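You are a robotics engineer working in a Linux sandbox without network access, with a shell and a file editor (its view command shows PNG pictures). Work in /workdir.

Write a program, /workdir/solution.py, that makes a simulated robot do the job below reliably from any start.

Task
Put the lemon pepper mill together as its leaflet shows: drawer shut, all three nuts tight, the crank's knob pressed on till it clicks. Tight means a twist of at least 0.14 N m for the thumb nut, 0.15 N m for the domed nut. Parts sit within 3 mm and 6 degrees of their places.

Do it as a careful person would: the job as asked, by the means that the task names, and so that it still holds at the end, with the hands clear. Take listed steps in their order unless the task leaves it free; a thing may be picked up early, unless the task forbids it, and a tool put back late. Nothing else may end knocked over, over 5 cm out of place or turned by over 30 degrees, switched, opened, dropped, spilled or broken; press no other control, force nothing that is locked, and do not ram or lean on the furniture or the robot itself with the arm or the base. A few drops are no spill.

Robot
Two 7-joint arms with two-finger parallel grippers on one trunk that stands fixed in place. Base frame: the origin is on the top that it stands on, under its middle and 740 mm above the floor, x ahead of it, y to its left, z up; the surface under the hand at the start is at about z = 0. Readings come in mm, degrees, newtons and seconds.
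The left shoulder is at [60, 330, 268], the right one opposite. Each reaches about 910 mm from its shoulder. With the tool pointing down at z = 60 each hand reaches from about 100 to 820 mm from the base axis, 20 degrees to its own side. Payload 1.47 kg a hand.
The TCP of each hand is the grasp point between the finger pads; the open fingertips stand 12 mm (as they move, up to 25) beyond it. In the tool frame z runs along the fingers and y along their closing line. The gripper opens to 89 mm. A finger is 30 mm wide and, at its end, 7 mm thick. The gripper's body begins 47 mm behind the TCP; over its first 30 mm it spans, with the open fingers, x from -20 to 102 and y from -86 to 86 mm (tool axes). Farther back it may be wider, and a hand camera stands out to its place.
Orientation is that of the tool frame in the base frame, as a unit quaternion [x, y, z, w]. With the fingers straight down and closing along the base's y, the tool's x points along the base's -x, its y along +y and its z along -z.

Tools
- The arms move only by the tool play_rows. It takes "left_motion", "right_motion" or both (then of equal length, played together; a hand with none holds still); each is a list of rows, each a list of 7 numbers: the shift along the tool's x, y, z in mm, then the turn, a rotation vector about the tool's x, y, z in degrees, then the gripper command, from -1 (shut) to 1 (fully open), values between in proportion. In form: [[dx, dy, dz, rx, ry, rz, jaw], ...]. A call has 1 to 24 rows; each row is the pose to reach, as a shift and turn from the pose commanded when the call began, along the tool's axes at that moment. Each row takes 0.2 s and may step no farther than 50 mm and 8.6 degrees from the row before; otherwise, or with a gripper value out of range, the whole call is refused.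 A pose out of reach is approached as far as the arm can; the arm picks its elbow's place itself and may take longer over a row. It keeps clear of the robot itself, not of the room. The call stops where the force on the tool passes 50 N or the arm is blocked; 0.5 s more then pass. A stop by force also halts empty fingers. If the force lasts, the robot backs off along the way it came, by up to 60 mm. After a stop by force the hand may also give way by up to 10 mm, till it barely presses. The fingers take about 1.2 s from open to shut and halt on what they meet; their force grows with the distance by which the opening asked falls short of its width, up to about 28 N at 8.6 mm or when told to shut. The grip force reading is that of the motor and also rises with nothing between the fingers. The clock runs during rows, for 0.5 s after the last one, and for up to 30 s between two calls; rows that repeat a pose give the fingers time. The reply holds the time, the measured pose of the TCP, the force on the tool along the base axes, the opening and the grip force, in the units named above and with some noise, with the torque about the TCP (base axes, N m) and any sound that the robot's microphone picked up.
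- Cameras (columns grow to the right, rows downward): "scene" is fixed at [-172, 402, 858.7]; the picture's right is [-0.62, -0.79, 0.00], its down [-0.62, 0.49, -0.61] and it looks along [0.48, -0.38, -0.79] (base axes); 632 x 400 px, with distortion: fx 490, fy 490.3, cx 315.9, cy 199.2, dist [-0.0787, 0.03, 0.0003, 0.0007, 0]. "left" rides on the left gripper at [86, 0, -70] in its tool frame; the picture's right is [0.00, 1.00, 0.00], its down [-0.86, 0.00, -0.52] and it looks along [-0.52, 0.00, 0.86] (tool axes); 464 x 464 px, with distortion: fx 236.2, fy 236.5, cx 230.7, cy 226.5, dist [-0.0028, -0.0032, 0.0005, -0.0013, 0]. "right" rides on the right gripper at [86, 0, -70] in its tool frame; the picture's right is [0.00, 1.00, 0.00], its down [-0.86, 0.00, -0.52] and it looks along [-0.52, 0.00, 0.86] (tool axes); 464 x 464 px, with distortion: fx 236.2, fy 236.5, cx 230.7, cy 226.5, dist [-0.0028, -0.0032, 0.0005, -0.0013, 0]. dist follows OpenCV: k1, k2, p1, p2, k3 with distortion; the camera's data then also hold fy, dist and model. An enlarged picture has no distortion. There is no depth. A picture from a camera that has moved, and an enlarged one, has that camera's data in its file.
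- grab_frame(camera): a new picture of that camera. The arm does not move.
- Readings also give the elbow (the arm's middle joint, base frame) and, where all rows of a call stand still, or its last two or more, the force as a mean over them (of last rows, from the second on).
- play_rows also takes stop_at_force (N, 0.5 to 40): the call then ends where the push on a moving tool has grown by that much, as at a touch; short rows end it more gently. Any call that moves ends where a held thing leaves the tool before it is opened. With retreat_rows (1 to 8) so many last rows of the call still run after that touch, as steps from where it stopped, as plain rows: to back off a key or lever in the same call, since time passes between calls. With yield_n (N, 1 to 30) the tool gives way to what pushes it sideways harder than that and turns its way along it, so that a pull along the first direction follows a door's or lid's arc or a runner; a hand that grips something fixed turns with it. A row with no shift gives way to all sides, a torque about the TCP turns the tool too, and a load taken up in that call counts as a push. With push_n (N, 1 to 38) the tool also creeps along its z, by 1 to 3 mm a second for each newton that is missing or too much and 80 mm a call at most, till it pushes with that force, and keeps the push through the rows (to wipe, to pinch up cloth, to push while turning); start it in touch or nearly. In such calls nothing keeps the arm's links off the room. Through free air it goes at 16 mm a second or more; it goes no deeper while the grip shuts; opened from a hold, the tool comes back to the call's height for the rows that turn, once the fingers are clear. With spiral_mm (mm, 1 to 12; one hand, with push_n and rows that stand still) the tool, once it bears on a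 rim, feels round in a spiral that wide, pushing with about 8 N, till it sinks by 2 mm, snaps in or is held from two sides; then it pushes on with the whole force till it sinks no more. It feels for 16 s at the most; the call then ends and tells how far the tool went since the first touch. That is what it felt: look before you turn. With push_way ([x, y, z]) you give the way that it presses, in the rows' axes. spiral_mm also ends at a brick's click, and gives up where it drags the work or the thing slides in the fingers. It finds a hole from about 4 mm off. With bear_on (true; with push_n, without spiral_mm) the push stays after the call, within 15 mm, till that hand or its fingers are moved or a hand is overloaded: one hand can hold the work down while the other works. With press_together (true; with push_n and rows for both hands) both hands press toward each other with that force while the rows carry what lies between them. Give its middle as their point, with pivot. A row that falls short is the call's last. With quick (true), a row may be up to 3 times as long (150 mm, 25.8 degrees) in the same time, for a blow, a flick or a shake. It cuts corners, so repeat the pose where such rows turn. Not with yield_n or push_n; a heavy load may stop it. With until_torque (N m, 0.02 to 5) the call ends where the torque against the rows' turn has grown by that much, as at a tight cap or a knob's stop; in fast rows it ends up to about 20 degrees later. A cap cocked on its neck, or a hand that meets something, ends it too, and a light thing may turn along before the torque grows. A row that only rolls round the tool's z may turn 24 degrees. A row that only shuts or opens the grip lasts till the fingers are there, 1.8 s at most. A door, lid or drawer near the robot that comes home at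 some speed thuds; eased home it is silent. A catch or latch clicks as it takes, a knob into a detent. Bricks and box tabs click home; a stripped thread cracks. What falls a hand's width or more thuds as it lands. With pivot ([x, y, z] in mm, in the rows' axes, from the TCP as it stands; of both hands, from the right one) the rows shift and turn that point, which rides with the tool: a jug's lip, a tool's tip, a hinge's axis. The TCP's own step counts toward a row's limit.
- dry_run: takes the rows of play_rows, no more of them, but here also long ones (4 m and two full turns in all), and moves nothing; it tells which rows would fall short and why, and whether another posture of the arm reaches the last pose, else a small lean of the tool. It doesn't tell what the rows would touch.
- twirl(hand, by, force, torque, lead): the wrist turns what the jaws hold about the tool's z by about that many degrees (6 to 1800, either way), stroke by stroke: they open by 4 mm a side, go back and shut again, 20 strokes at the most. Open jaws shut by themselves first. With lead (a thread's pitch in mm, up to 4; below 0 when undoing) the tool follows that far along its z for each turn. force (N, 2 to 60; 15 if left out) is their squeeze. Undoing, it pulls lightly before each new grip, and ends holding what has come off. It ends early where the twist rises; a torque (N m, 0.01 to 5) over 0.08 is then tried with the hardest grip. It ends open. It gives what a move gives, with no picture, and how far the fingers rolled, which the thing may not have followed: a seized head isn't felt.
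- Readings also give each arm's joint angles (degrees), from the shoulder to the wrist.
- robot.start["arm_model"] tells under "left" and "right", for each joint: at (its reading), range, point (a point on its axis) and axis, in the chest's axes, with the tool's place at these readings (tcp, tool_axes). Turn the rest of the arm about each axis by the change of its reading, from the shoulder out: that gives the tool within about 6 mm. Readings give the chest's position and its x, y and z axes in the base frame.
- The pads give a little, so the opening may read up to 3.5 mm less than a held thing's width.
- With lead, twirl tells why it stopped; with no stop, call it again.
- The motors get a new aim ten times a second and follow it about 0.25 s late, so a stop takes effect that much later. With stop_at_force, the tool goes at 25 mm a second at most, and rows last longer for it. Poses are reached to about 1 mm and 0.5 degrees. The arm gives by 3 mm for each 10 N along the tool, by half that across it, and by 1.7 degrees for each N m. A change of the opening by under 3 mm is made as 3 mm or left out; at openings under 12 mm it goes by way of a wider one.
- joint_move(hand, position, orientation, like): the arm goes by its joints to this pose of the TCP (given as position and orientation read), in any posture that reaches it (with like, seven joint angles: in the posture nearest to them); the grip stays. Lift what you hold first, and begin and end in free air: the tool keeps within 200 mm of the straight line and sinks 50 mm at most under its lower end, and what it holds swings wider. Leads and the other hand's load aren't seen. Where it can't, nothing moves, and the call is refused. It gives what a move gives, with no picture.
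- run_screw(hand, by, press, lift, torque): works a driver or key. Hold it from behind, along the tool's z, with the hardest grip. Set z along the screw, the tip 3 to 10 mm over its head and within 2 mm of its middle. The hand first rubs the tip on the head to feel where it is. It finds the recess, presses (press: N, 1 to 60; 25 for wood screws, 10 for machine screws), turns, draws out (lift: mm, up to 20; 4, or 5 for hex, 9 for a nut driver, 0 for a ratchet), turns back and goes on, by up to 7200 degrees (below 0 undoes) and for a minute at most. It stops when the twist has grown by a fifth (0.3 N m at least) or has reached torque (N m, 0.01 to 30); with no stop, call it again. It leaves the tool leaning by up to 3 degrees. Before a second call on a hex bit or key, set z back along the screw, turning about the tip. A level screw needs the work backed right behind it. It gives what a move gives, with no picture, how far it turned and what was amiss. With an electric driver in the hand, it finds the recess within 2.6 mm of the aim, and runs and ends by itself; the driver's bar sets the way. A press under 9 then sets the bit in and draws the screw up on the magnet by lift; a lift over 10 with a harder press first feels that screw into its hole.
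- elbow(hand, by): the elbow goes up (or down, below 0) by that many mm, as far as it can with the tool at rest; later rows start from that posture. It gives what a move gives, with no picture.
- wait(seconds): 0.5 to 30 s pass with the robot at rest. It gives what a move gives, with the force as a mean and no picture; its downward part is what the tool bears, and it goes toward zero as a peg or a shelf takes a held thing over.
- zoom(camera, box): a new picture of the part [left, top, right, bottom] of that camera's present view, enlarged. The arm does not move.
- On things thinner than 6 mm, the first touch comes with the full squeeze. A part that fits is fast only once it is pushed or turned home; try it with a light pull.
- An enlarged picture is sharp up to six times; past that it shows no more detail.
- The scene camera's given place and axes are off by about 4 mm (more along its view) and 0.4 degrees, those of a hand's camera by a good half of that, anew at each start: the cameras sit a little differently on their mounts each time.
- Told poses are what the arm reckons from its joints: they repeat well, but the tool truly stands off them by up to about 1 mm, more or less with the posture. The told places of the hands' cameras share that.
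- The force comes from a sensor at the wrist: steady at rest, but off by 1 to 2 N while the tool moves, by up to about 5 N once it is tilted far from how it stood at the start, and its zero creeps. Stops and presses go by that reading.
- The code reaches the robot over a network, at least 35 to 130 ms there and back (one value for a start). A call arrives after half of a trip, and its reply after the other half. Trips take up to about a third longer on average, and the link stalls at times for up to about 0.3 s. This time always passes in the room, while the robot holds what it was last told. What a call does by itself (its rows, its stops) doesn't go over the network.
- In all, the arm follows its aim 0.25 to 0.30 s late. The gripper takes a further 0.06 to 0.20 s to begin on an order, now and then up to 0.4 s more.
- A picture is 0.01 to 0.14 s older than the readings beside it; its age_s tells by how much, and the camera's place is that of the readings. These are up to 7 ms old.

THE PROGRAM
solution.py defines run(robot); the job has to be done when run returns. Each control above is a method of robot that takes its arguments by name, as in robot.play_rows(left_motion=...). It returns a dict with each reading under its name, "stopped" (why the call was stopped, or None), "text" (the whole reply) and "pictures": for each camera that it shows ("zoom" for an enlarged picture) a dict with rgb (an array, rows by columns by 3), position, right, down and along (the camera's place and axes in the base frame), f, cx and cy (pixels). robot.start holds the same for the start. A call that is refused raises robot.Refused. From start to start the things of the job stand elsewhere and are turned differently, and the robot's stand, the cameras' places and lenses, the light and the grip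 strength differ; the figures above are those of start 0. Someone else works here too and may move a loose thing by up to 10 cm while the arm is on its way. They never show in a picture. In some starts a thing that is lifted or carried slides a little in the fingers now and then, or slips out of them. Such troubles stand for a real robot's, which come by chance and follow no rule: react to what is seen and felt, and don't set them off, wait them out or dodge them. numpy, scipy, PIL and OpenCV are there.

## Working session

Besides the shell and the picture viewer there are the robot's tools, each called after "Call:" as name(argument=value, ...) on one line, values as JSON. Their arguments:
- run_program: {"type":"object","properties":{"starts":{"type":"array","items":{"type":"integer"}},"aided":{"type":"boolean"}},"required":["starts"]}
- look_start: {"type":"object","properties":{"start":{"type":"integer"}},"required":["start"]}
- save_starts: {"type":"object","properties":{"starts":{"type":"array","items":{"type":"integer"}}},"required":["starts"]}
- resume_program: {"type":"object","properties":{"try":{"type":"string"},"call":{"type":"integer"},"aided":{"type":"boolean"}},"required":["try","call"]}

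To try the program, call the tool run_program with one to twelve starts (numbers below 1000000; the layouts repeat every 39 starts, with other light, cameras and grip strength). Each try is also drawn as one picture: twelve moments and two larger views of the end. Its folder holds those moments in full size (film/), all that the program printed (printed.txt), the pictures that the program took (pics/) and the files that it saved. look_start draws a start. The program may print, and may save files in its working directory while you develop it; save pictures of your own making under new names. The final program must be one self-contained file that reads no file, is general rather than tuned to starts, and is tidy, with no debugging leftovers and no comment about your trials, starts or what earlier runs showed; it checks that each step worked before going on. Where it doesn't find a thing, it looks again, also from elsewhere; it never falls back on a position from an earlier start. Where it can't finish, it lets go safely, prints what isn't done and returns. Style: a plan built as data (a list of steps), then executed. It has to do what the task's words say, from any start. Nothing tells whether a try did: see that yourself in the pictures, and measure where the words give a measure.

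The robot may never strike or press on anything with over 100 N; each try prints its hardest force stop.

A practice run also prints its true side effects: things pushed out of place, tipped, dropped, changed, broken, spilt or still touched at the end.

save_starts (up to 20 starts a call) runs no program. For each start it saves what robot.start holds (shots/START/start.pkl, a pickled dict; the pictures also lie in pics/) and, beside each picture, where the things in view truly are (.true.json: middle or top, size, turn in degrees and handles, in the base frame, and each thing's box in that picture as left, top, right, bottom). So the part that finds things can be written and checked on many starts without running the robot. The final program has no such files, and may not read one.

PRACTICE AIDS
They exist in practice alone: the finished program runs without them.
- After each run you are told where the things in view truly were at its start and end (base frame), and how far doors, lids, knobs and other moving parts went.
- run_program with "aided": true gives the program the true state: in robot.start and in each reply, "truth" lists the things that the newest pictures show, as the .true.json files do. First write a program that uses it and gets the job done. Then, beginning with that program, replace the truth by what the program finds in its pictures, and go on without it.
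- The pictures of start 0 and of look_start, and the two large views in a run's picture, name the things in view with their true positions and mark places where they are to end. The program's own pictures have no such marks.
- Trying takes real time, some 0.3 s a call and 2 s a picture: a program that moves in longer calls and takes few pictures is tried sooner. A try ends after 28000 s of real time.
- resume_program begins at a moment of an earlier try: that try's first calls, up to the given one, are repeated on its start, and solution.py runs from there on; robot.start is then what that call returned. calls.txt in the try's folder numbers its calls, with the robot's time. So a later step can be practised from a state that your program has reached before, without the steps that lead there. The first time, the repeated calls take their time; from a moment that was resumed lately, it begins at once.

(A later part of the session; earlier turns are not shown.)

```bash
cd /workdir && cat src/50_hand.py
```

```text
# ---------------------------------------------------------------- a hand

FULL_OPENING = 89.0
CAMERA_MOUNT = Pose(np.array([85.6, 0.0, -70.0]), turned([0, -31.13, 0]) @ turned([0, 0, 90]))
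WRIST_BEHIND, WRIST_ASIDE = 247.0, 76.0
MOST_ROLL = 158.0


def fingertip(opening):
    """How far the fingertips stand beyond the TCP; they swing on links of 55 mm."""
    return float(np.sqrt(55 ** 2 - (opening / 2 - 8.9) ** 2) - 29.8)


@cache
def gripper_points(opening):
    """Points on the outside of the gripper and its camera, in the tool's frame."""
    half, tip = opening / 2, fingertip(opening)
    knuckle = 52 + 0.39 * opening
    blocks = [((-16, 16), (half, half + 7), (tip - 40, tip)),
              ((-9, 9), (half + 14, half + 14), (tip - 40, tip - 9)),
              ((-15, 15), (half + 18, half + 18), (tip - 50, tip - 39)),
              ((-7, 7), (half + 20, half + 36), (tip - 50, tip - 50)),
              ((-7, 7), (half + 36, knuckle), (-35 - 0.15 * opening,) * 2),
              ((-24, 24), (0, 51), (-40, -40)),
              ((-38, 38), (0, 51), (-110, -110)),
              ((-58, -34), (0, 16), (-78, -78)),
              ((-58, -58), (0, 16), (-118, -118)),
              ((40, 70), (0, 7), (-80, -80)),
              ((72, 100), (0, 15), (-54, -54)),
              ((107, 107), (0, 15), (-80, -70))]
    points = np.concatenate([
        np.stack(np.meshgrid(*[np.linspace(a, b, 1 + int(np.ceil((b - a) / 9))) for a, b in block]), -1).reshape(-1, 3)
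        for block in blocks] + [circle(0, 0, z, 48, 8, (0, 180))[:, 0] for z in (-160, -220, -290)])
    return np.concatenate([points, points * [1, -1, 1]])


class Hand:
    """One arm with its gripper and camera."""

    def __init__(self, robot, side):
        self.robot, self.side = robot, side
        self.model = robot.start["arm_model"][side]
        self.chest = np.array(robot.start["chest position"], float)
        self.shoulder = self.chest + self.model["point"][0]
        self.outward = np.sign(self.shoulder[1])
        self.lens = robot.start["pictures"][side]
        self.mount_error = np.zeros(6)
        self.table_tone = None
        self.jaw = 1.0
        self.load, self.hold, self.held = None, None, None       # a part, its hold, its pose in the tool's frame
        self.note(robot.start)

    # readings

    def note(self, reply, aim=None):
        """Take the readings of a reply, and keep track of the commanded pose, which is not among them."""
        def reading(name):
            return reply[f"{self.side}_{name}"]

        self.pose = Pose(np.array(reading("position"), float), Rotation.from_quat(reading("orientation")).as_matrix())
        self.force, self.torque = np.array(reading("force"), float), np.array(reading("torque"), float)
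        self.opening, self.joints = reading("gripper_width"), np.array(reading("joint angles"), float)
        self.stopped, self.text = reply["stopped"], reply["text"]
        trace(self)  # DEV
        if aim is None or self.stopped:
            self.aim, self.readings = self.pose, 1
        else:
            self.aim = aim

    def rest(self, seconds=0.5):
        self.note(self.robot.wait(seconds=seconds), self.aim)

    def twist(self):
        """The torque that resists a clockwise turn, as a mean of some readings."""
        readings = [self.torque[2]]
        for _ in range(2):
            self.rest()
            readings.append(self.torque[2])
        return float(np.mean(readings))

    # reach

    def shape(self):
        """Points on the outside of the gripper and of what it holds, in the tool's frame."""
        points = gripper_points(round(self.opening))
        return np.concatenate([points, self.held.carry(self.load.kind.contour())]) if self.load else points

    def roll_at(self, pose):
        """The angle of the last joint in the plain posture: 0 with the camera away from the shoulder."""
        return wrap(bearing(pose.carry([0, 0, -WRIST_BEHIND]) - self.shoulder) - 180 - pose.yaw)

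    def stretch_at(self, pose):
        """The distance from the shoulder to the wrist."""
        way = pose.carry([0, 0, -WRIST_BEHIND]) - self.shoulder
        along = way @ pose.axes[:, 2]
        return float(np.hypot(along, length(way - along * pose.axes[:, 2]) - WRIST_ASIDE))

    def reaches(self, *poses):
        return all(148 < self.stretch_at(pose) < 636 and abs(self.roll_at(pose)) < MOST_ROLL for pose in poses)

    def strain_at(self, pose):
        """A cost for coming near to the limits of the arm."""
        stretch, out = self.stretch_at(pose), length((pose.at - self.shoulder)[:2])
        return (self.roll_at(pose) / 120) ** 2 + max(0, stretch - 600, 180 - stretch, (240 - out) / 3) / 10

    def around(self, swing, distance, z):
        """The tool pointing down at a bearing and distance from the shoulder, the camera on its far side."""
        return pointing_down(*(self.shoulder + distance * heading(swing))[:2], z, swing - 180)

    def forward(self, joints):
        """The tool's pose at these joint angles, and its motion for each degree of each joint."""
        link, points, axes = Pose(self.chest, np.eye(3)), [], []
        for angle, zero, point, axis in zip(joints, self.model["at"], self.model["point"], self.model["axis"]):
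            points.append(link.carry(point))
            axes.append(link.axes @ axis)
            turn = turned(np.multiply(axis, angle - zero))
            link = link @ Pose(point - turn @ point, turn)
        tool = link @ Pose(np.array(self.model["tcp"]), np.array(self.model["tool_axes"]).T)
        return tool, np.vstack([np.radians(np.cross(axes, tool.at - np.array(points))).T, np.array(axes).T])

    def plain_posture(self, pose):
        """Joint angles for a pose with the elbow up and the arm in one upright plane."""
        sense = np.sign(self.model["axis"][0][2])
        joints = np.array([sense * bearing(pose.at - self.shoulder), -20, 0, 120, 0, 80, sense * self.roll_at(pose)])
        for _ in range(30):
            tool, motion = self.forward(joints)
            motion[:, 2] = 0
            error = np.concatenate([pose.at - tool.at, turn_of(pose.axes @ tool.axes.T)])
            step = motion.T @ np.linalg.solve(motion @ motion.T + 0.01 * np.eye(6), error)
            joints = joints + step * min(1.0, 15 / (np.abs(step).max() + 1e-9))
        return joints

    # motion

    def rows(self, poses):
        """The rows for these poses; their turns run on smoothly past half a turn."""
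        back, last, rows = self.aim.inverse(), np.zeros(3), []
        for pose in poses:
            step = back @ pose
            turn = turn_of(step.axes)
            last = min([turn, turn * (1 - 360 / max(length(turn), 1e-9))], key=lambda way: length(way - last))
            rows.append([*map(float, step.at), *map(float, last), self.jaw])
        return {f"{self.side}_motion": rows}

    def can_follow(self, poses):
        verdict = self.robot.dry_run(**self.rows(poses))["text"]
        if "fall short" in verdict: log('DRY', self.side, len(poses), ps(poses[-1]), 'stretch %.0f roll %.0f' % (self.stretch_at(poses[-1]), self.roll_at(poses[-1])), verdict.replace('\n', ' | '))  # DEV
        return "fall short" not in verdict

    def play(self, poses, **options):
        """One call through these poses, a row each."""
        self.note(self.robot.play_rows(**self.rows(poses), **options), None if "push_n" in options else poses[-1])

    def follow(self, corners, stride=36.0, turn=8.0, **options):
        """Go through the poses on straight lines. Returns False if the motion was stopped."""
        poses, last = [], self.aim
        for corner in corners:
            angle = length(turn_of(last.axes.T @ corner.axes))
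            count = int(np.ceil(max(length(corner.at - last.at) / stride, angle / turn, 0.01)))
            poses += [last.toward(corner, (k + 1) / count) for k in range(count)]
            last = corner
        for first in range(0, len(poses), 24):
            self.play(poses[first:first + 24], **options)
            if self.stopped:
                return False
            if length(self.pose.at - self.aim.at) > 12 or length(turn_of(self.pose.axes.T @ self.aim.axes)) > 4:
                self.aim, self.readings = self.pose, 1
                raise Trouble(f"the {self.side} arm fell short of its pose")
        return True

    def move(self, *corners, **options):
        """Go through free air."""
        if not self.follow(corners, **options):
            raise Trouble(f"the {self.side} hand was stopped: {self.stopped}")
        self.readings = min(self.readings + 1, 4)
        far = length(self.pose.at - self.aim.at) > 2
        self.aim = self.aim.toward(self.pose, 1 if far else 1 / self.readings)

    def settle(self, pose, within=0.35):
        """Come to rest as near to a pose as the joints' friction allows."""
        for attempt in range(6):
            self.move(*([pose.raised(1.5)] if attempt else []), pose, stride=12)
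            if length((self.pose.at - pose.at)[:2]) < within:
                return

    def feel(self, pose, force=4.0, stride=4.0):
        """Go toward a pose till something is met. Returns whether something was."""
        return not self.follow([pose], stride=stride, stop_at_force=force)

    def swing(self, pose):
        """Go to a pose in free air by the joints, ending in the plain posture."""
        quaternion = Rotation.from_matrix(pose.axes).as_quat()
        self.note(self.robot.joint_move(hand=self.side, position=pose.at.tolist(), orientation=quaternion.tolist(),
                                        like=self.plain_posture(pose).tolist()), pose)

    def open_to(self, opening):
        self.jaw = float(np.clip(2 * opening / FULL_OPENING - 1, -1, 1))
        self.play([self.aim])

    # pictures

    def hides(self, points):
        """Which of the points, in the tool's frame, lie in the fingers or the body of the gripper."""
        x, y, z = np.moveaxis(points, -1, 0)
        out, tip = np.abs(y) - self.opening / 2, fingertip(self.opening)
        return (np.abs(x) < 17) & (out > 1.5) & (out < 17 + (tip - z) / 3) & (z < tip + 1) | (np.abs(x) < 25) & (z < -39)

    def overview(self):
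        """A picture of all that the camera sees before the fingers."""
        lens = self.lens
        half = 0.59 * lens["f"]
        return self.picture([lens["cx"] - half, 0, lens["cx"] + half, 2 * half])

    def picture(self, box):
        """An enlarged picture of a part of the camera's view, taken at rest."""
        self.rest()
        reply = self.robot.zoom(camera=self.side, box=[float(side) for side in box])
        shot = reply["pictures"]["zoom"]
        axes = Rotation.from_matrix(np.array([shot["right"], shot["down"], shot["along"]]).T).as_matrix()
        told = Pose(self.pose.at + axes @ CAMERA_MOUNT.axes.T @ CAMERA_MOUNT.at, axes)
        keep(self, reply, told)  # DEV
        return View(shot, told, self.mount_error)

    def look_at(self, points, margin=10.0):
        """An enlarged picture of these points with a margin (mm) round them."""
        lens = self.lens
        size = min(lens["rgb"].shape[:2])
        seen = (self.pose @ CAMERA_MOUNT).inverse().carry(np.reshape(points, (-1, 3)))
        depth = np.maximum(seen[:, 2:], 20)
        pixels = [lens["cx"], lens["cy"]] + lens["f"] * seen[:, :2] / depth
        low, high = np.clip(pixels.min(0), 0, size), np.clip(pixels.max(0), 0, size)
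        half = np.clip((high - low).max() / 2 + lens["f"] * margin / depth.mean(), size / 12, size / 2 - 8)
        middle = np.clip((low + high) / 2, half, size - half)
        return self.picture([*(middle - half), *(middle + half)])
```

```bash
cd /workdir && cat src/60_bench.py
```

```text
# ---------------------------------------------------------------- room to move

TALL = 400.0
POST = [(0, 0, 52, 50), (50, 0, 32, 108), (0, 0, 32, 108), (-50, 0, 32, 108), (0, 0, 25, TALL)]


def gap(points, discs, most=40.0):
    """The least distance of the points from the discs, up to a limit; below zero inside them."""
    points = points[points[:, 2] < discs[:, 3].max(initial=0) + most]
    reach = discs[:, 2:3] + most
    discs = discs[((discs[:, :2] + reach > points[:, :2].min(0, initial=1e6))
                   & (discs[:, :2] - reach < points[:, :2].max(0, initial=-1e6))).all(1)]
    beside = np.hypot(points[:, :1] - discs[:, 0], points[:, 1:2] - discs[:, 1]) - discs[:, 2]
    above = points[:, 2:] - discs[:, 3]
    return float(np.where((beside > 0) & (above > 0), np.hypot(beside, above), np.maximum(beside, above)).min(initial=most))


def rise_over(points, discs):
    """How far the points have to rise to pass well over the table and the discs."""
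    discs = discs[discs[:, 3] < TALL]
    near = np.hypot(points[:, :1] - discs[:, 0], points[:, 1:2] - discs[:, 1]) < discs[:, 2] + 30
    return float((np.where(near, discs[:, 3], 0).max(1) - points[:, 2]).max() + 20)


@dataclass(frozen=True, eq=False)
class Grasp:
    """A hold with the tool's pose for it and the pose from which it is approached, in the part's frame."""
    hold: Hold
    tool: Pose
    above: Pose
    cost: float


@cache
def grasps_of(kind, for_fitting=False):
    holds = [kind.hold] if for_fitting else [*kind.other_holds, kind.hold]
    leans = [0] if for_fitting or kind is BOX else [0, 15, 30, -15, -30]
    grasps = []
    for (rank, hold), lean in product(enumerate(holds), leans):
        along, across = heading(lean)[:2]
        tips = max(hold.tips, 2 + 9 * abs(across))
        for yaw in hold.yaws:
            tool = pointing_down(*hold.at, tips, yaw, lean) @ flat(-6 * np.sign(lean), 0, -fingertip(hold.width))
            grasps.append(Grasp(hold, tool, tool @ flat(z=(tips - kind.height - 14) / along), rank / 2 + abs(lean) / 10))
    return grasps


def viewpoints(part, yaws=ANY_YAW[::2]):
    """Tool poses from which the camera looks down at a part, more or less steeply."""
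    middle = part.pose.carry(part.kind.edges[:, 0].mean(0))
    return [pointing_down(*middle, yaw) @ flat(*turned([0, -slant, 0]) @ [0, 0, -distance] - CAMERA_MOUNT.at)
            for yaw, slant, distance in product(yaws, (24, 17, 10, 3), (135, 175, 220, 280))]


@dataclass(eq=False)
class Part:
    name: str
    kind: Kind
    pose: Pose = None
    fitted: bool = False           # it is in the mill

    @property
    def discs(self):
        return self.kind.discs_at(self.pose)


# ---------------------------------------------------------------- the bench

SURVEY = {"right": [(-10, 310), (20, 450), (35, 300), (45, 500), (75, 290)],
          "left": [(100, 330), (60, 300), (55, 540), (28, 470), (15, 300), (-5, 440), (-25, 300), (-35, 470), (-68, 290)]}


class Bench:
    """What is known of the table, and the moves of the hands over it. One hand works while the other is parked."""

    def __init__(self, robot, parts):
        self.robot, self.parts = robot, parts
        self.box = self.part("box")
        self.hands = [Hand(robot, side) for side in SURVEY]
        self.hand = None
        self.robot_discs = np.array(POST + [(*hand.shoulder[:2], radius, top) for hand in self.hands
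                                            for radius, top in ((68, 14), (52, TALL))], float)
        self.clutter = np.zeros((0, 4))
        self.on_table = np.zeros(GRID.shape[:2], bool)
        self.kept_free = np.zeros((0, 3))
        self.helper = None
        self.surveys = 0
        self.in_doubt = False

    def part(self, name):
        return next(part for part in self.parts if part.name == name)

    def other(self, hand):
        return self.hands[hand is self.hands[0]]

    def loose_parts(self):
        return [part for part in self.parts if not part.fitted and part is not self.box]

    def obstacles(self, *without):
        discs = [part.discs for part in self.parts if part.pose and part not in without and part is not self.hand.load]
        if self.helper:
            points = self.helper.pose.carry(gripper_points(0))
            discs.append(np.insert(points, 2, 4.0, axis=1))
        return np.concatenate([self.robot_discs, self.clutter, *discs])

    def stands_on_table(self, points):
        cells = np.round((points[:, :2] - GRID[0, 0]) / CELL).astype(int)
        return (cells >= 0).all() and (cells < GRID.shape[:2]).all() and self.on_table[tuple(cells.T)].all()

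    # moving through free air

    def route(self, goal):
        """Poses that lead the working hand round the robot and over all else to a goal."""
        hand, start = self.hand, self.hand.aim
        if length(goal.at - start.at) < 8 and length(turn_of(start.axes.T @ goal.axes)) < 8:
            return [goal]
        wrists = [(pose.carry([0, 0, -WRIST_BEHIND]) - hand.shoulder)[:2] for pose in (start, goal)]
        first, last = (np.array([*wrist, pose.at[2], bearing(wrist), hand.roll_at(pose), pose.dip])
                       for wrist, pose in zip(wrists, (start, goal)))
        count = int(np.clip(np.abs((last - first) / [35, 35, 80, 8, 18, 10]).max(), 1, 18))
        poses = [start]
        for x, y, z, swing, roll, lean in np.linspace(first, last, count + 2)[1:-1]:
            inward = WRIST_BEHIND * heading(lean)[1] * heading(roll)[0]
            wrist = hand.shoulder + max(230, 220 + inward, np.hypot(x, y)) * heading(swing)
            for post in (np.zeros(3), self.other(hand).shoulder):
                if abs(wrist[1] - post[1]) < 170:
                    wrist[0] = max(wrist[0], post[0] + np.sqrt(170 ** 2 - (wrist[1] - post[1]) ** 2))
            pose = pointing_down(*wrist, bearing(wrist - hand.shoulder) - 180 - roll, lean) @ flat(z=WRIST_BEHIND)
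            poses.append(pose.at_height(z))
        points, discs = hand.shape(), self.obstacles()
        heights = np.array([pose.at[2] + max(0, rise_over(pose.carry(points), discs)) for pose in poses])
        needs = np.pad([z * (z > pose.at[2]) for z, pose in zip(heights, poses)], 1)
        heights = np.max([heights, needs[:-2], needs[2:]], axis=0)
        heights = np.minimum(np.maximum.accumulate(heights), np.maximum.accumulate(heights[::-1])[::-1])
        return [pose.at_height(z) for pose, z in zip(poses, heights)] + [goal]

    def travel(self, goal, *then):
        """Go to a goal, if the arm can do that and go on from there. Returns whether it can."""
        route = self.route(goal)
        if not self.hand.can_follow(route + list(then)):
            return False
        self.hand.move(*route)
        return True

    def go_to_best(self, choices):
        """Travel to the cheapest choice (cost, hand, poses, ...) that an arm can follow, and return it."""
        choices = sorted(choices, key=lambda choice: choice[0] + 2 * (choice[1] is not self.hand))
        for hand in dict.fromkeys(choice[1] for choice in choices):
            self.use(hand)
            for choice in [choice for choice in choices if choice[1] is hand][:25]:
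                if self.travel(*choice[2]):
                    return choice
        return None

    def use(self, hand):
        """Park the working hand behind the robot and bring out this one."""
        if hand is self.hand:
            return
        if self.hand and self.hand is not self.helper:
            self.park(self.hand)
        self.hand = hand
        if hand is not self.helper:
            for swing, distance in ((80, 380), (20, 330)):
                hand.swing(hand.around(hand.outward * swing, distance, TALL))

    def park(self, hand):
        if hand is self.hand:
            hand.move(*self.route(hand.around(hand.outward * 20, 330, TALL)))
        for swing, distance in ((80, 380), (140, 450)):
            hand.swing(hand.around(hand.outward * swing, distance, TALL))

    def clear_the_view(self):
        for hand in self.hands:
            hand.move(hand.aim.at_height(TALL))
        for hand in self.hands:
            turn = hand.outward * max(0, 20 - hand.outward * bearing(hand.aim.at - hand.shoulder))
            pivot = flat(*hand.shoulder)
            hand.move(*[pivot @ flat(yaw=share * turn) @ pivot.inverse() @ hand.aim for share in np.linspace(0.2, 1, 5)])
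        for hand in self.hands:
            self.park(hand)

    # looking

    def survey(self):
        """Pictures of the whole table from above, from other places each time."""
        shift, views = (0, 12, -8)[self.surveys % 3], {}
        self.surveys += 1
        for hand in self.hands:
            self.use(hand)
            hand.open_to(FULL_OPENING)
            views[hand] = [hand.overview() for swing, distance in SURVEY[hand.side]
                           if self.travel(hand.around(swing - hand.outward * shift, distance + 3 * shift, 350))]
            hand.table_tone = tone_of_table(views[hand])
            for view in views[hand]:
                tell_table(view, hand.table_tone)
        return views

    def find(self, views, part):
        """Look for a part in the views wherever no other one is. Returns whether it was found."""
        others = [other.discs for other in self.parts if other.pose and other is not part and not other.fitted]
        pose = find(views, part.kind, ~cells_near(np.concatenate([self.robot_discs[:1], *others]), 6))
        if pose and part is self.box and part.pose and abs(wrap(pose.yaw - part.pose.yaw)) > 90:
            pose = pose @ flat(0, 4, 0, 180)
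        if pose:
            self.update(part, pose)
        return pose is not None

    def map_table(self, views):
        known = [part.discs for part in self.parts if part.pose]
        self.on_table, self.clutter = map_table(views, np.concatenate([self.robot_discs, *known]))

    def take_stock(self):
        """Find the box and every loose part, and map what else stands on the table."""
        in_place = self.box.pose and self.still_there(self.box)
        seen_by = self.survey()
        views = sum(seen_by.values(), [])
        for part in self.loose_parts():
            part.pose = None
        if not in_place and not self.find(views, self.box):
            raise Surprise("the mill box is nowhere to be seen")
        self.map_table(views)
        if not any(hand.mount_error.any() for hand in self.hands):
            for hand in self.hands[::-1]:
                self.calibrate(hand)
                for view in seen_by[hand]:
                    view.correct(hand.mount_error)
        missing = [part.name for part in self.loose_parts() if not self.find(views, part)]
        self.map_table(views)
        if missing:
            raise Surprise("not seen: " + ", ".join(missing))
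        self.in_doubt = False

    def still_there(self, part):
        """Look at a part from close by. Returns whether it is at its known place, or nearly."""
        try:
            self.look_from(viewpoints(part), part)
            return self.measure(part) < 15
        except Trouble:
            return False

    def update(self, part, pose):
        """Note a part's pose. What is in the mill goes with the box."""
        if part is self.box:
            for other in self.parts:
                if other.fitted:
                    other.pose = pose @ part.pose.inverse() @ other.pose
        part.pose = pose

    def calibrate(self, hand):
        """Find how the camera sits on a hand from pictures of the box, if the hand can come over it."""
        box = self.box.pose
        poses = [pointing_down(*box.at[:2], z, bearing(box.at - hand.shoulder) - 180 - roll) @ flat(aside)
                 for roll, z, aside in ((-110, 160, 0), (-40, 230, -20), (30, 150, 30), (110, 190, -10))]
        if not hand.reaches(*poses):
            return
        self.use(hand)
        views = [hand.look_at(box.carry(BOX.edges)) for pose in poses if self.travel(pose)]
        fits = [fit_mount(views, BOX.edges, guess) for guess in (box, box @ flat(0, 4, 0, 180))] if len(views) > 2 else []
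        error, pose, quality = best_of(fits or [(None, None, 0)])
        log('calibrated', hand.side, error, pose and ps(pose), [f[2] for f in fits])  # DEV
        if quality < 0.6:
            raise Trouble("the box is not clearly seen")
        hand.mount_error, self.box.pose = error, pose

    def hidden(self, points, tool, parts):
        """Which of the points the camera cannot see from a pose of the working hand, past it and past these parts."""
        hand, camera = self.hand, tool @ CAMERA_MOUNT
        sight = points[:, None] + np.linspace(0.015, 0.85, 60)[:, None] * (camera.at - points[:, None])
        seen = camera.inverse().carry(points)
        hidden = hand.hides(tool.inverse().carry(sight)).any(1) | (np.abs(seen[:, :2]) > 0.9 * seen[:, 2:]).any(1)
        for part in parts:
            pose = tool @ hand.held if part is hand.load else part.pose
            x, y, z = np.moveaxis(pose.inverse().carry(sight), -1, 0)[..., None]
            middle_x, middle_y, radius, top = np.array(part.kind.discs).T
            hidden |= ((np.hypot(x - middle_x, y - middle_y) < radius + 1) & (z > -1) & (z < top)).any((1, 2))
        return hidden

    def look_from(self, poses, part):
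        """Bring the working hand to that of the poses which gives the best view of a part."""
        hand, discs, shape = self.hand, self.obstacles(), self.hand.shape()
        edges = part.pose.carry(part.kind.edges[::6, 0])
        points = np.concatenate([edges + 5 * heading(way) for way in range(0, 360, 90)])

        def cost(pose):
            return (hand.strain_at(pose) + length(pose.at - hand.aim.at) / 100
                    + length(pose.carry(CAMERA_MOUNT.at) - points.mean(0)) / 50
                    + 20 * self.hidden(points, pose, [hand.load] if hand.load else []).mean())

        if not self.go_to_best([(cost(pose), hand, [pose]) for pose in poses
                                if hand.reaches(pose) and gap(pose.carry(shape), discs) > 12]):
            raise Trouble(f"the camera cannot be brought over the {part.name}")

    def edges_seen(self, part, pose):
        """Those edges of a part in a pose that the working hand's camera sees."""
        tool = self.hand.pose
        edges = part.kind.edges_from((pose.inverse() @ tool @ CAMERA_MOUNT).at)
        hidden = self.hidden(pose.carry(edges[:, 0]), tool, [other for other in self.parts if other.pose and other is not part])
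        return edges[~hidden] if hidden.mean() < 0.8 else edges

    def measure(self, part, reach=5.0):
        """Measure a part in a close picture. Returns how far off its known pose it is, at the most."""
        guesses = [part.pose @ flat(yaw=twist) for twist in ((0, -18, 18, -36, 36) if part.kind is SHAFT else (0,))]
        guesses = [(self.edges_seen(part, guess), guess) for guess in guesses]
        view = self.hand.look_at(part.pose.carry(guesses[0][0]), 6 + reach)
        edges, *fitted = best_of((edges, *fit_upright(view, part.kind, edges, guess, reach)) for edges, guess in guesses)
        pose, quality = refit_upright(view, part.kind, edges, fitted)
        note_fit(view, part, edges, pose, quality)  # DEV
        if quality < 0.55:
            raise Surprise(f"the {part.name} is not where it was")
        points = part.kind.contour()
        moved = np.linalg.norm(pose.carry(points) - part.pose.carry(points), axis=1).max()
        self.update(part, pose)
        return moved

    def measure_load(self):
        """Measure how the part in the hand lies now; it may have slid in the fingers."""
        hand, part = self.hand, self.hand.load
        guess = part.pose = hand.pose @ hand.held
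        edges = self.edges_seen(part, guess)
        view = hand.look_at(guess.carry(edges), 10)
        pose, quality = fit_upright(view, part.kind, edges, guess, 2.5)
        spread = (1, 0.5, 3, 0, 3, 2 if part.kind.symmetry else 0)
        slid = best_of(fit_pose([view], [hand.held.carry(edges)], hand.pose @ flat(aside, 0, down), spread, 2.5)
                       for aside, down in product((0, -4, 4), (0, 3, 6, 9)))
        if slid[1] > quality + 0.12 or length(pose.at - guess.at) > 1:
            pose, quality = slid[0] @ hand.held, slid[1]
            log('SLID', (hand.pose.inverse() @ slid[0]).at, turn_of((hand.pose.inverse() @ slid[0]).axes))  # DEV
        note_fit(view, part, edges, pose, quality)  # DEV
        if quality < 0.55 or length(np.cross(pose.axes[:, 2], guess.axes[:, 2])) > 0.15:
            raise Trouble(f"the {part.name} has slipped in the fingers")
        hand.held = hand.pose.inverse() @ pose

    # taking and putting down

    def ways_to_take(self, pose, offers, discs):
        """The choices among the offers (hand, grasp) for which there is room at a part's pose."""
        choices = []
        for hand, grasp in offers:
            tool, above, hold = pose @ grasp.tool, pose @ grasp.above, grasp.hold
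            if hand.reaches(tool, above):
                room = gap(tool.carry(gripper_points(hold.width + hold.spare)), discs)
                if room > 2.5:
                    choices.append((grasp.cost + hand.strain_at(tool) + 50 / room, hand, [above, tool], grasp))
        return choices

    def take(self, part, offers):
        """Pick a part up by one of the offers (hand, grasp). Returns False if none can be used."""
        for _ in range(4):
            choice = self.go_to_best(self.ways_to_take(part.pose, offers, self.obstacles(part)))
            if choice is None:
                return False
            _, hand, _, grasp = choice
            log('take', part.name, hand.side, grasp.hold.at, 'lean %.0f' % grasp.tool.dip, 'cost %.1f' % choice[0])  # DEV
            hand.open_to(grasp.hold.width + grasp.hold.spare)
            if self.measure(part) < 4:
                break
        hand.move(part.pose @ grasp.above)
        if hand.feel((part.pose @ grasp.tool).raised(1.5), 5):
            raise Surprise(f"the fingers met something on their way to the {part.name}")
        hand.settle(part.pose @ grasp.tool, 0.6)
        hand.open_to(0)
        if not -6 < hand.opening - grasp.hold.width < 2 or hand.opening < 1:
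            raise Surprise(f"the fingers did not close on the {part.name} as they should")
        self.measure(part, 2.5)
        hand.load, hand.hold, hand.held = part, grasp.hold, hand.pose.inverse() @ part.pose
        width = hand.opening
        hand.move(hand.aim @ flat(z=-15), stride=10)
        if hand.opening < width - 2:
            raise Trouble(f"the {part.name} has slipped in the fingers")
        return True

    def let_go(self):
        hand, part, hold = self.hand, self.hand.load, self.hand.hold
        hand.open_to(hold.width + min(hold.spare, 12))
        hand.load = None
        hand.move(hand.pose @ flat(z=hold.tips - part.kind.height - 16), stride=10)

    def put_down(self, pose):
        """Set the part in the hand on the table. Returns False if the arm cannot bring it there."""
        hand, part = self.hand, self.hand.load
        tool = pose @ hand.held.inverse()
        if not self.travel(tool.raised(20), tool):
            return False
        if not hand.feel(tool.raised(4), 4, 3) and not hand.feel(tool.raised(-5), 4, 1):
            raise Trouble(f"there is no table under the {part.name}")
        part.pose = pose
        self.let_go()
        self.measure(part)
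        return True

    def free_places(self, part, useful):
        """Poses on the table to which the hand can bring the part that it holds, the best first."""
        hand, discs, here = self.hand, self.obstacles(part), self.hand.pose @ self.hand.held
        taken = cells_near(discs, 0) | cells_near(np.insert(self.kept_free, 2, 8, axis=1), 0) | ~self.on_table
        room = cv2.distanceTransform((~taken).astype(np.uint8), cv2.DIST_L2, 3) * CELL
        spots = GRID[50:200:5, 50:-50:5].reshape(-1, 2)
        places = []
        for turn in range(0, 360, 30):
            points = spots[:, None] + flat(yaw=here.yaw + turn).carry(part.kind.contour())[:, :2]
            free = room[tuple(np.round((points - GRID[0, 0]) / CELL).astype(int).T)].min(0)
            cost = 900 / np.clip(free, 1, 70) + np.linalg.norm(spots - here.at[:2], axis=1) / 40 + abs(wrap(turn)) / 60
            places += [(c, *spot, here.yaw + turn) for c, spot in zip(cost[free > 12], spots[free > 12])]
        fingers = gripper_points(hand.hold.width + hand.hold.spare)
        for _, x, y, yaw in sorted(places):
            pose = flat(x, y, 0, yaw)
            tool = pose @ hand.held.inverse()
            if hand.strain_at(tool) < 1.5 and gap(tool.carry(fingers), discs) > 8 and useful(pose):
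                yield pose

    def put_aside(self, useful=lambda pose: True):
        part = self.hand.load
        if not any(self.put_down(pose) for pose, _ in zip(self.free_places(part, useful), range(20))):
            raise Trouble(f"there is no free place for the {part.name}")

    def any_grasp(self, kind):
        return list(product(self.hands, grasps_of(kind)))

    def take_anyhow(self, part, offers):
        """Pick a part up; if others are in the way, put those aside first."""
        if self.take(part, offers):
            return
        others = [other for other in self.loose_parts() if other is not part]
        for other in sorted(others, key=lambda other: length(other.pose.at - part.pose.at))[:3]:
            if self.ways_to_take(part.pose, offers, self.obstacles(part, other)) and self.take(other, self.any_grasp(other.kind)):
                self.put_aside(lambda pose: length(pose.at - part.pose.at) > 150)
                if self.take(part, offers):
                    return
        raise Trouble(f"no hand can get at the {part.name}")

    def recover(self):
        """After some trouble: free the hand, and look the table over if there is doubt about it."""
        hand = self.hand
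        hand.rest()
        hand.aim = hand.pose
        if hand.load and hand.opening > max(1, hand.hold.width - 7):
            self.put_aside()
        else:
            self.in_doubt, hand.load = self.in_doubt or bool(hand.load), None
            hand.open_to(hand.opening + 10)
            hand.move(hand.aim @ flat(z=-30), stride=10)
        if self.in_doubt and not self.helper:
            self.take_stock()
```

```bash
cd /workdir && cat src/70_steps.py
```

```text
# ---------------------------------------------------------------- getting ready

def look_round(bench, step):
    """Take the arms out of each other's view, and find all things."""
    if bench.hand is None:
        bench.clear_the_view()
    if not all(part.pose for part in bench.parts):
        bench.take_stock()


DRAWER_SHUT = flat(0, -48, 8)
DRAWER_OUT = 85.5                  # from here on the drawer is over the ledge before the box's mouth


def pushing_pose(out, yaw):
    """The pose of the shut fingers on the drawer's knob, in the box's frame."""
    return pointing_down(0, -90 - out, 38, yaw)


@cache
def work_space(yaw):
    """Tool poses for the work on the mill, and the points that the hand sweeps then, in the box's frame."""
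    at_drawer = DRAWER_SHUT @ flat(0, -DRAWER_OUT - 10)
    tools = [(at_drawer @ pointing_down(*DRAWER.hold.at, 30, yaw), 70), (pointing_down(0, -68, 38, yaw), 70),
             (pushing_pose(50, yaw), 0)]
    points = [tool.carry(gripper_points(opening))[::3] for tool, opening in tools]
    points += [BOX.contour(), at_drawer.carry(DRAWER.contour())]
    points += [circle(x, 0, z, radius, 24)[:, 0] for x in (-62, 72) for z, radius in ((90, 32), (130, 66), (160, 110))]
    return [tool for tool, _ in tools], np.concatenate(points)


def site_cost(bench, site, yaw):
    """What it costs to build the mill at a site, and the parts that are in the way there."""
    tools, space = work_space(yaw)
    tools, space, studs = [site @ tool for tool in tools], site.carry(space), site.carry([[-62, 0, 0], [72, 0, 0]])
    workers = [hand for hand in bench.hands if all(hand.strain_at(tool) < 1.5 for tool in tools)
               and all(245 < length((stud - hand.shoulder)[:2]) < 640 for stud in studs)
               and 330 < length((site.at - bench.other(hand).shoulder)[:2]) < 870]
    if (not workers or not bench.stands_on_table(site.carry(BOX.contour(5)))
            or gap(space, bench.robot_discs) < 20 or gap(space, bench.clutter) < 10):
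        return np.inf, []
    in_way = [part for part in bench.loose_parts()
              if gap(site.carry(BOX.contour(20)) if part.kind is DRAWER else space, part.discs) < 6]
    mill = np.concatenate([BOX.discs_at(site), [(*site.at[:2], 30, 160)]])
    for part in bench.loose_parts():
        if part not in in_way and gap(part.pose.carry(part.kind.contour()), mill, 80) < 80:
            discs = np.concatenate([mill, bench.robot_discs, bench.clutter])
            if not any(bench.ways_to_take(part.pose, [offer], discs) for offer in bench.any_grasp(part.kind)):
                in_way.append(part)
    return 3.0 * len(in_way), in_way


def choose_site(bench):
    """The pose for the box that needs the least moving, the tool's yaw at the drawer, and the parts in the way."""
    box = bench.box.pose
    sites = [(0.0, box)] + sorted(
        ((4 + np.hypot(x, y) / 100 + abs(turn) / 180, flat(box.at[0] + x, box.at[1] + y, 0, box.yaw + turn))
         for x, y, turn in product(range(-120, 121, 30), range(-180, 181, 30), range(-180, 180, 15))),
        key=lambda site: site[0])
    grasps = [(hand, grasp) for _, hand, _, grasp in
              bench.ways_to_take(box, bench.any_grasp(BOX), np.concatenate([bench.robot_discs, bench.clutter]))]
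    stuck = [part for part in bench.loose_parts() if not any(
        bench.ways_to_take(part.pose, [offer], bench.obstacles(part)) for offer in bench.any_grasp(part.kind))]
    best = (np.inf,)
    for (effort, site), yaw in product(sites, DRAWER.hold.yaws):
        if effort >= best[0]:
            break
        offers = [(hand, grasp) for hand, grasp in grasps if hand.strain_at(site @ grasp.tool) < 1.6]
        if offers or site is box:
            cost, in_way = site_cost(bench, site, yaw)
            if effort + cost < best[0] and not set(in_way) & set(stuck):
                best = (effort + cost, site, yaw, in_way, offers)
    if len(best) == 1:
        raise Trouble("there is no room to build the mill")
    return best[1:]


def make_room(bench, step):
    """Clear the space before the box's mouth, and move or turn the box if that is needed."""
    site, yaw, in_way, offers = choose_site(bench)
    log('site', ps(site), 'from', ps(bench.box.pose), yaw, [p.name for p in in_way])  # DEV
    stays = site is bench.box.pose
    space = work_space(yaw)[1]
    bench.kept_free = np.concatenate([site.carry(space[space[:, 2] < 110]), site.carry(np.array(BOX.discs)[:, :3])])
    for part in in_way:
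        bench.take_anyhow(part, bench.any_grasp(part.kind))
        bench.put_aside()
    if not stays:
        bench.take_anyhow(bench.box, offers)
        if not bench.put_down(site):
            raise Trouble("the box cannot be brought to its place")


# ---------------------------------------------------------------- fitting the parts

def seats_for(bench, hand, part, held, seat, rise):
    """The choices for bringing a held part to a seat, in any turn in which it fits there."""
    hold, discs = part.kind.hold, bench.obstacles(part)
    for turn in range(0, 360, int(part.kind.symmetry) or 15):
        tool = seat @ flat(yaw=turn) @ held.inverse()
        if hand.reaches(tool, tool.raised(rise)):
            room = gap(tool.raised(4).carry(gripper_points(hold.width + 12)), discs)
            if room > 4:
                yield hand.strain_at(tool) + 30 / room, hand, [tool.raised(rise), tool], turn


def bring(bench, part, base, seat, rise):
    """Fetch a part and hold it over its seat on a base part. Returns the seat, turned as the part is to go on."""
    offers = [(hand, grasp) for hand, grasp in product(bench.hands, grasps_of(part.kind, True)) if hand.mount_error.any()
              and any(seats_for(bench, hand, part, grasp.tool.inverse(), base.pose @ seat, rise))]
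    if not offers:
        raise Trouble(f"no hand can bring the {part.name} to its place")
    if not bench.take(part, offers):
        bench.take_anyhow(part, bench.any_grasp(part.kind))
        discs = bench.obstacles(part)
        bench.put_aside(lambda pose: any(choice[0] < 5 for choice in bench.ways_to_take(pose, offers, discs)))
        if not bench.take(part, offers):
            raise Trouble(f"the {part.name} cannot be taken in a way that fits")
    choice = bench.go_to_best(seats_for(bench, bench.hand, part, bench.hand.held, base.pose @ seat, rise))
    if choice is None:
        raise Trouble(f"the arm cannot bring the {part.name} to its place")
    bench.look_from([bench.hand.aim, *viewpoints(base, [bench.hand.aim.yaw])], base)
    bench.measure(base, 3.0)
    bench.hand.move(*bench.route(choice[2][0]))
    bench.measure_load()
    return seat @ flat(yaw=choice[3])


def slide_in(bench, step):
    """Lay the drawer on the ledge before the box's mouth and slide it in as far as the fingers can go."""
    part = bench.part(step.part)
    bring(bench, part, bench.box, DRAWER_SHUT @ flat(0, -DRAWER_OUT - 10), 110)
    hand, shut = bench.hand, bench.box.pose @ DRAWER_SHUT

    def tool(out, z):
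        return shut @ flat(0, -out, z) @ hand.held.inverse()

    if hand.feel(tool(DRAWER_OUT + 10, 2.5)):
        raise Surprise("something is in the way before the box")
    hand.settle(tool(DRAWER_OUT, 2.5))
    landed = hand.feel(tool(DRAWER_OUT, -4), 3, 0.4)
    z = (shut.inverse() @ hand.pose @ hand.held).at[2] + 0.9
    if landed:
        hand.settle(tool(DRAWER_OUT, z))
    if not landed or hand.feel(tool(DRAWER_OUT - 8, z), 3, 0.5) or hand.feel(tool(39, z - 0.3), 4, 2):
        hand.move(tool(DRAWER_OUT + 10, z), stride=4)
        raise Trouble("the drawer does not go into the box's mouth")
    part.pose, part.fitted = shut @ flat(0, -39), True
    bench.let_go()


def push_shut(bench, step):
    """Push the drawer home with the shut fingers."""
    part, box, discs = bench.part(step.part), bench.box, bench.obstacles()
    choices = [(hand.strain_at(tool), hand, [tool.raised(50), tool], yaw)
               for hand, yaw in product(bench.hands, DRAWER.hold.yaws) for tool in [box.pose @ pushing_pose(50, yaw)]
               if hand.reaches(tool, box.pose @ pushing_pose(0, yaw)) and gap(tool.carry(gripper_points(0)), discs) > 4]
    choice = bench.go_to_best(choices)
    if choice is None:
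        raise Trouble("no hand can get before the drawer")
    hand, yaw = bench.hand, choice[3]
    hand.open_to(0)
    if hand.feel(box.pose @ pushing_pose(50, yaw)):
        raise Surprise("something is in the way before the drawer")
    met = hand.feel(box.pose @ pushing_pose(4, yaw), 4, 2) or hand.feel(box.pose @ pushing_pose(-5, yaw), 3, 0.5)
    end = hand.pose
    hand.move(hand.aim.shifted(box.pose.axes @ [0, -10, 0]), stride=5)
    bench.look_from(viewpoints(box, [hand.aim.yaw]), box)
    bench.measure(box)
    out = pushing_pose(0, yaw).at[1] - box.pose.inverse().carry(end.at)[1]
    log('drawer out', out, met)  # DEV
    if not met or abs(out + 2) > 2.5:
        raise Trouble("the drawer is not shut")
    part.pose = box.pose @ DRAWER_SHUT


def set_on(bench, step):
    """Lower a part onto its seat, feeling round for the hole if it is caught on the way."""
    part, base = bench.part(step.part), bench.part(step.base)
    seat = bring(bench, part, base, step.seat, step.mouth + 45)
    hand, seat = bench.hand, base.pose @ seat
    seat = flat(*seat.carry([0, 0, step.mouth]) - step.mouth * UP, seat.yaw)
    tool = seat @ hand.held.inverse()

    def height():
        return (hand.pose @ hand.held).at[2] - seat.at[2]

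    hand.move(tool.raised(step.mouth + 10))
    hand.settle(tool.raised(step.mouth + 2.5))
    met = hand.feel(tool.raised(step.mouth - 4), 3.5, 0.7)
    for _ in range(3):
        met = met or hand.feel(hand.aim.at_height(tool.at[2] - 5), 3.5, 1.5 if step.mouth > 15 else 0.7)
        log('height', height(), met)  # DEV
        if met and height() > 1.5:
            bench.measure_load()
        if not met or height() < 1.5:
            break
        hand.play([hand.aim] * 3, push_n=3, spiral_mm=3)
        met = height() < 1.5
    if not met or not -5 < height() < 1.5:
        hand.move(hand.aim.at_height(tool.at[2] + step.mouth + 15), stride=4)
        raise Trouble(f"the {part.name} does not go onto its seat")
    part.pose, part.fitted = flat(*(hand.pose @ hand.held).at[:2], seat.at[2], seat.yaw), True
    bench.let_go()
    if part.kind is CRANK:
        measure_crank(bench)
    elif bench.measure(part, 3.0) > 3:
        raise Trouble(f"the {part.name} does not sit in its place")


def measure_crank(bench, anywhere=False):
    """Measure which way the crank on the shaft points and how far it droops, from both of its sides."""
    crank, hand, views, edges = bench.part("crank"), bench.hand, [], []
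    on_top = [part for part in (bench.part("domed nut"), bench.part("knob")) if part.fitted]
    if anywhere:
        sweep = Part(crank.name, replace(CRANK, edges=circle(0, 0, 10, 82, 72)), flat(*crank.pose.at))
        bench.look_from(viewpoints(sweep), sweep)
        view = hand.look_at(sweep.pose.carry(sweep.kind.edges))
        arm = CRANK.edges[CRANK.edges[:, 0, 0] > 20]
        crank.pose = best_of(fit_pose([view], [arm], sweep.pose @ flat(yaw=turn) @ pitched(3), (1, 1, 0, 0, 2, 6), 6.0)
                             for turn in range(0, 360, 6))[0]
    yaws = [crank.pose.yaw + turn for turn in (0, 45, 90, 135, 180, 225, 270, 315)]
    for side in (-50, 50):
        bench.look_from([pose.shifted(side * crank.pose.axes[:, 1]) for pose in viewpoints(crank, yaws)], crank)
        edges.append(CRANK.edges[~bench.hidden(crank.pose.carry(CRANK.edges[:, 0]), hand.pose, on_top)])
        views.append(hand.look_at(crank.pose.carry(CRANK.edges)))
        yaws = [hand.aim.yaw]
    pose, quality = fit_pose(views, edges, crank.pose, (1, 1, 0.5, 0, 4, 4), 5.0)
    note_fit(views[1], crank, edges[1], pose, quality)  # DEV
    if quality < 0.45:
        raise Surprise("the crank is not seen on the shaft")
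    crank.pose = pose


# ---------------------------------------------------------------- turning the nuts

STROKE = 65.0                      # a nut is turned this far to either side
THREAD_PITCH = 1.0


def reach_round(bench, nut, hands):
    """Bring open fingers round a nut, with room for strokes to both sides. Returns the middle pose of a stroke."""
    hold, discs = nut.kind.hold, bench.obstacles(nut)
    choices = []
    for hand, yaw in product(hands, ANY_YAW):
        middle = pointing_down(*nut.pose.at + (hold.tips + fingertip(hold.width)) * UP, bench.box.pose.yaw + yaw)
        sweep = [middle @ flat(yaw=turn) for turn in np.linspace(-STROKE, STROKE, 9)]
        if hand.mount_error.any() and hand.reaches(*sweep) and abs(hand.roll_at(middle)) < MOST_ROLL - STROKE:
            room = min(gap(pose.raised(8).carry(gripper_points(hold.width + 8)), discs) for pose in sweep)
            if room > 0:
                choices.append((hand.strain_at(middle) + 20 / (room + 1), hand, [middle.raised(32), sweep[0], middle, sweep[-1]]))
    choice = bench.go_to_best(choices)
    if choice is None:
        raise Trouble(f"no hand can turn the {nut.name}")
    hand, middle = bench.hand, choice[2][2]
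    hand.open_to(hold.width + 8)
    bench.measure(nut, 3.0)
    middle = pointing_down(*nut.pose.at[:2], middle.at[2], middle.yaw)
    hand.move(middle.raised(20))
    if hand.feel(middle.raised(1.5)):
        raise Trouble(f"the fingers met something on their way to the {nut.name}")
    hand.settle(middle)
    return middle


def grip(hand, nut):
    hand.open_to(0)
    if abs(hand.opening - nut.kind.hold.width + 2) > 4:
        raise Trouble(f"the fingers did not close on the {nut.name} as they should")


def stroke(hand, nut, start, end, turn=13):
    """Grip a nut in one pose and turn it to another. Returns whether it began to resist."""
    hand.move(start, turn=23)
    grip(hand, nut)
    free = hand.follow([end], turn=turn, until_torque=0.07)
    if not free and "torque" not in hand.stopped:
        raise Trouble(f"turning the {nut.name} was stopped: {hand.stopped}")
    hand.open_to(nut.kind.hold.width + 8)
    return not free


def wrench(hand, nut, start, torque):
    """Grip a nut and turn it in small steps till it resists with a torque. Returns the most that was measured."""
    hand.move(start, turn=23)
    idle, most = hand.twist(), 0.0
    grip(hand, nut)
    for turn in np.arange(4, 2 * STROKE - 20, 4):
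        hand.follow([start @ flat(yaw=turn)], turn=2.1)
        if hand.torque[2] - idle > 0.6 * torque:
            most = max(most, hand.twist() - idle)
        if most > torque:
            break
    log('wrench', nut.name, turn, most, idle)  # DEV
    hand.open_to(nut.kind.hold.width + 8)
    return most


def tighten(bench, step):
    """Run a nut down in quick strokes till it is snug, then turn it on till it holds well over its torque."""
    nut, seat = bench.part(step.part), bench.part(step.base).pose @ step.seat
    middle = reach_round(bench, nut, [hand for hand in bench.hands if hand is not bench.helper])
    hand = bench.hand
    for _ in range(32):
        sink = min(2 * STROKE / 360 * THREAD_PITCH, nut.pose.at[2] - seat.at[2])
        start, end = middle @ flat(yaw=-STROKE), middle @ flat(0, 0, sink, STROKE)
        if stroke(hand, nut, start, end) and wrench(hand, nut, start, 1.35 * step.torque) > 1.12 * step.torque:
            break
        middle, nut.pose = middle.raised(-sink), nut.pose.raised(-sink)
    else:
        raise Trouble(f"the {nut.name} does not come tight")
    hand.move(hand.aim.raised(32), stride=10)
    nut.pose = nut.pose.at_height(seat.at[2])
    if bench.measure(nut, 3.0) > 2:
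        raise Trouble(f"the {nut.name} is not down on its seat")


def hold_crank(bench, step):
    """Put the shut fingers of one hand in the crank's way, so that the shaft cannot turn with its nut."""
    axis, discs = bench.part("shaft").pose.at_height(119).at, bench.obstacles()
    choices = []
    for hand, aside, lean in product(bench.hands, range(-75, 76, 15), (60, 50)):
        toward, turner = bearing(axis - hand.shoulder) + aside, bench.other(hand)
        tool = pointing_down(*axis - 58 * heading(toward), toward, lean) @ flat(z=-fingertip(0))
        outside = tool.shifted(-50 * heading(toward))
        distance = length((axis - turner.shoulder)[:2])
        if hand.reaches(tool, outside) and turner.mount_error.any() and 245 < distance < 660:
            room = min(gap(pose.carry(gripper_points(0)), discs) for pose in (tool, outside))
            if room > 8:
                cost = hand.strain_at(tool) + 30 / room + abs(abs(aside) - 45) / 30 + abs(distance - 400) / 50
                choices.append((cost, hand, [outside, tool]))
    choice = bench.go_to_best(choices)
    if choice is None:
        raise Trouble("no hand can get beside the crank")
    bench.hand.open_to(0)
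    if bench.hand.feel(choice[2][1]):
        raise Trouble("the fingers met something on their way to the crank")
    bench.helper = bench.hand


def free_crank(bench, step):
    """Take the hand that held the crank away."""
    if bench.helper:
        bench.use(bench.helper)
        bench.hand.move(bench.hand.pose @ flat(z=-50), stride=5)
        bench.helper = None


def turn_crank(bench, step):
    """Turn the shaft by its nut, the way that tightens, till the crank stands as the leaflet shows it."""
    nut, crank = bench.part(step.part), bench.part("crank")
    hands = [hand for hand in bench.hands if hand.mount_error.any()]
    bench.use(min(hands, key=lambda hand: abs(length((nut.pose.at - hand.shoulder)[:2]) - 420) - 120 * (hand is bench.hand)))
    for _ in range(4):
        measure_crank(bench, anywhere=True)
        left = (crank.pose.yaw - bench.box.pose.yaw + 20) % 360 - 20
        if abs(left) < 15:
            return
        middle = reach_round(bench, nut, [bench.hand])
        count = int(np.ceil(abs(left) / 2 / STROKE))
        for _ in range(count):
            stroke(bench.hand, nut, middle @ flat(yaw=-left / count / 2), middle @ flat(yaw=left / count / 2), 8)
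        bench.hand.move(bench.hand.aim.raised(32), stride=10)
        crank.pose = flat(*crank.pose.at, bench.box.pose.yaw)
    raise Trouble("the crank does not come round")


# ---------------------------------------------------------------- the knob

def press_on(bench, step):
    """Press on the knob with the shut fingers till it clicks."""
    knob, discs = bench.part(step.part), bench.obstacles(bench.part(step.part))
    tools = [pointing_down(*knob.pose.carry([0, 0, KNOB.height + fingertip(0)]), bench.box.pose.yaw + yaw) for yaw in (0, 180)]
    choice = bench.go_to_best([(hand.strain_at(tool), hand, [tool.raised(15), tool]) for hand, tool in product(bench.hands, tools)
                               if hand.reaches(tool) and gap(tool.carry(gripper_points(0)), discs) > 8])
    if choice is None:
        raise Trouble("no hand can get over the knob")
    hand, above = bench.hand, choice[2][0]
    hand.open_to(0)
    clicked = False
    if hand.feel(above.raised(-25), 3, 1):
        for force in (10, 18, 22, 26, 30):
            hand.play([hand.aim] * 7, push_n=force)
            clicked = "snap" in hand.text or "click" in hand.text
            if clicked:
                break
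    hand.move(above, stride=4)
    if not clicked:
        raise Trouble("the knob has not clicked")


def level_crank(bench, step):
    """Lift the crank by its knob till it is level; that also shows that the knob is fast."""
    knob, crank, hold = bench.part(step.part), bench.part("crank"), KNOB.hold
    for _ in range(3):
        measure_crank(bench)
        knob.pose = crank.pose @ step.seat
        lift = step.seat.at[0] * np.sin(np.radians(crank.pose.dip))
        if abs(crank.pose.dip) < 1.5:
            return
        upright = flat(*knob.pose.carry([0, 0, 22]) - 22 * UP, knob.pose.yaw)
        choice = bench.go_to_best(bench.ways_to_take(upright, [(bench.hand, grasp) for grasp in grasps_of(KNOB, True)[::12]],
                                                     bench.obstacles(knob, crank)))
        if choice is None:
            raise Trouble("no hand can get at the knob")
        hand, (above, tool) = bench.hand, choice[2]
        hand.open_to(hold.width + hold.spare)
        if hand.feel(tool):
            raise Trouble("the fingers met something on their way to the knob")
        hand.open_to(0)
        level = bench.box.pose @ flat(0, 0, 126) @ step.seat @ upright.inverse() @ tool
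        hand.feel(level.raised(1), 6, 0.7)
        hand.open_to(hold.width + hold.spare)
        hand.move(above.raised(lift), stride=10)
    if abs(crank.pose.dip) > 5:
        raise Trouble("the crank droops")


def stand_back(bench, step):
    """Put down what is still held, and take the hands away from the work."""
    if bench.hand.load:
        bench.put_aside()
    free_crank(bench, step)
    hand = bench.hand
    hand.move(*bench.route(hand.around(hand.outward * 20, 330, TALL)))
```

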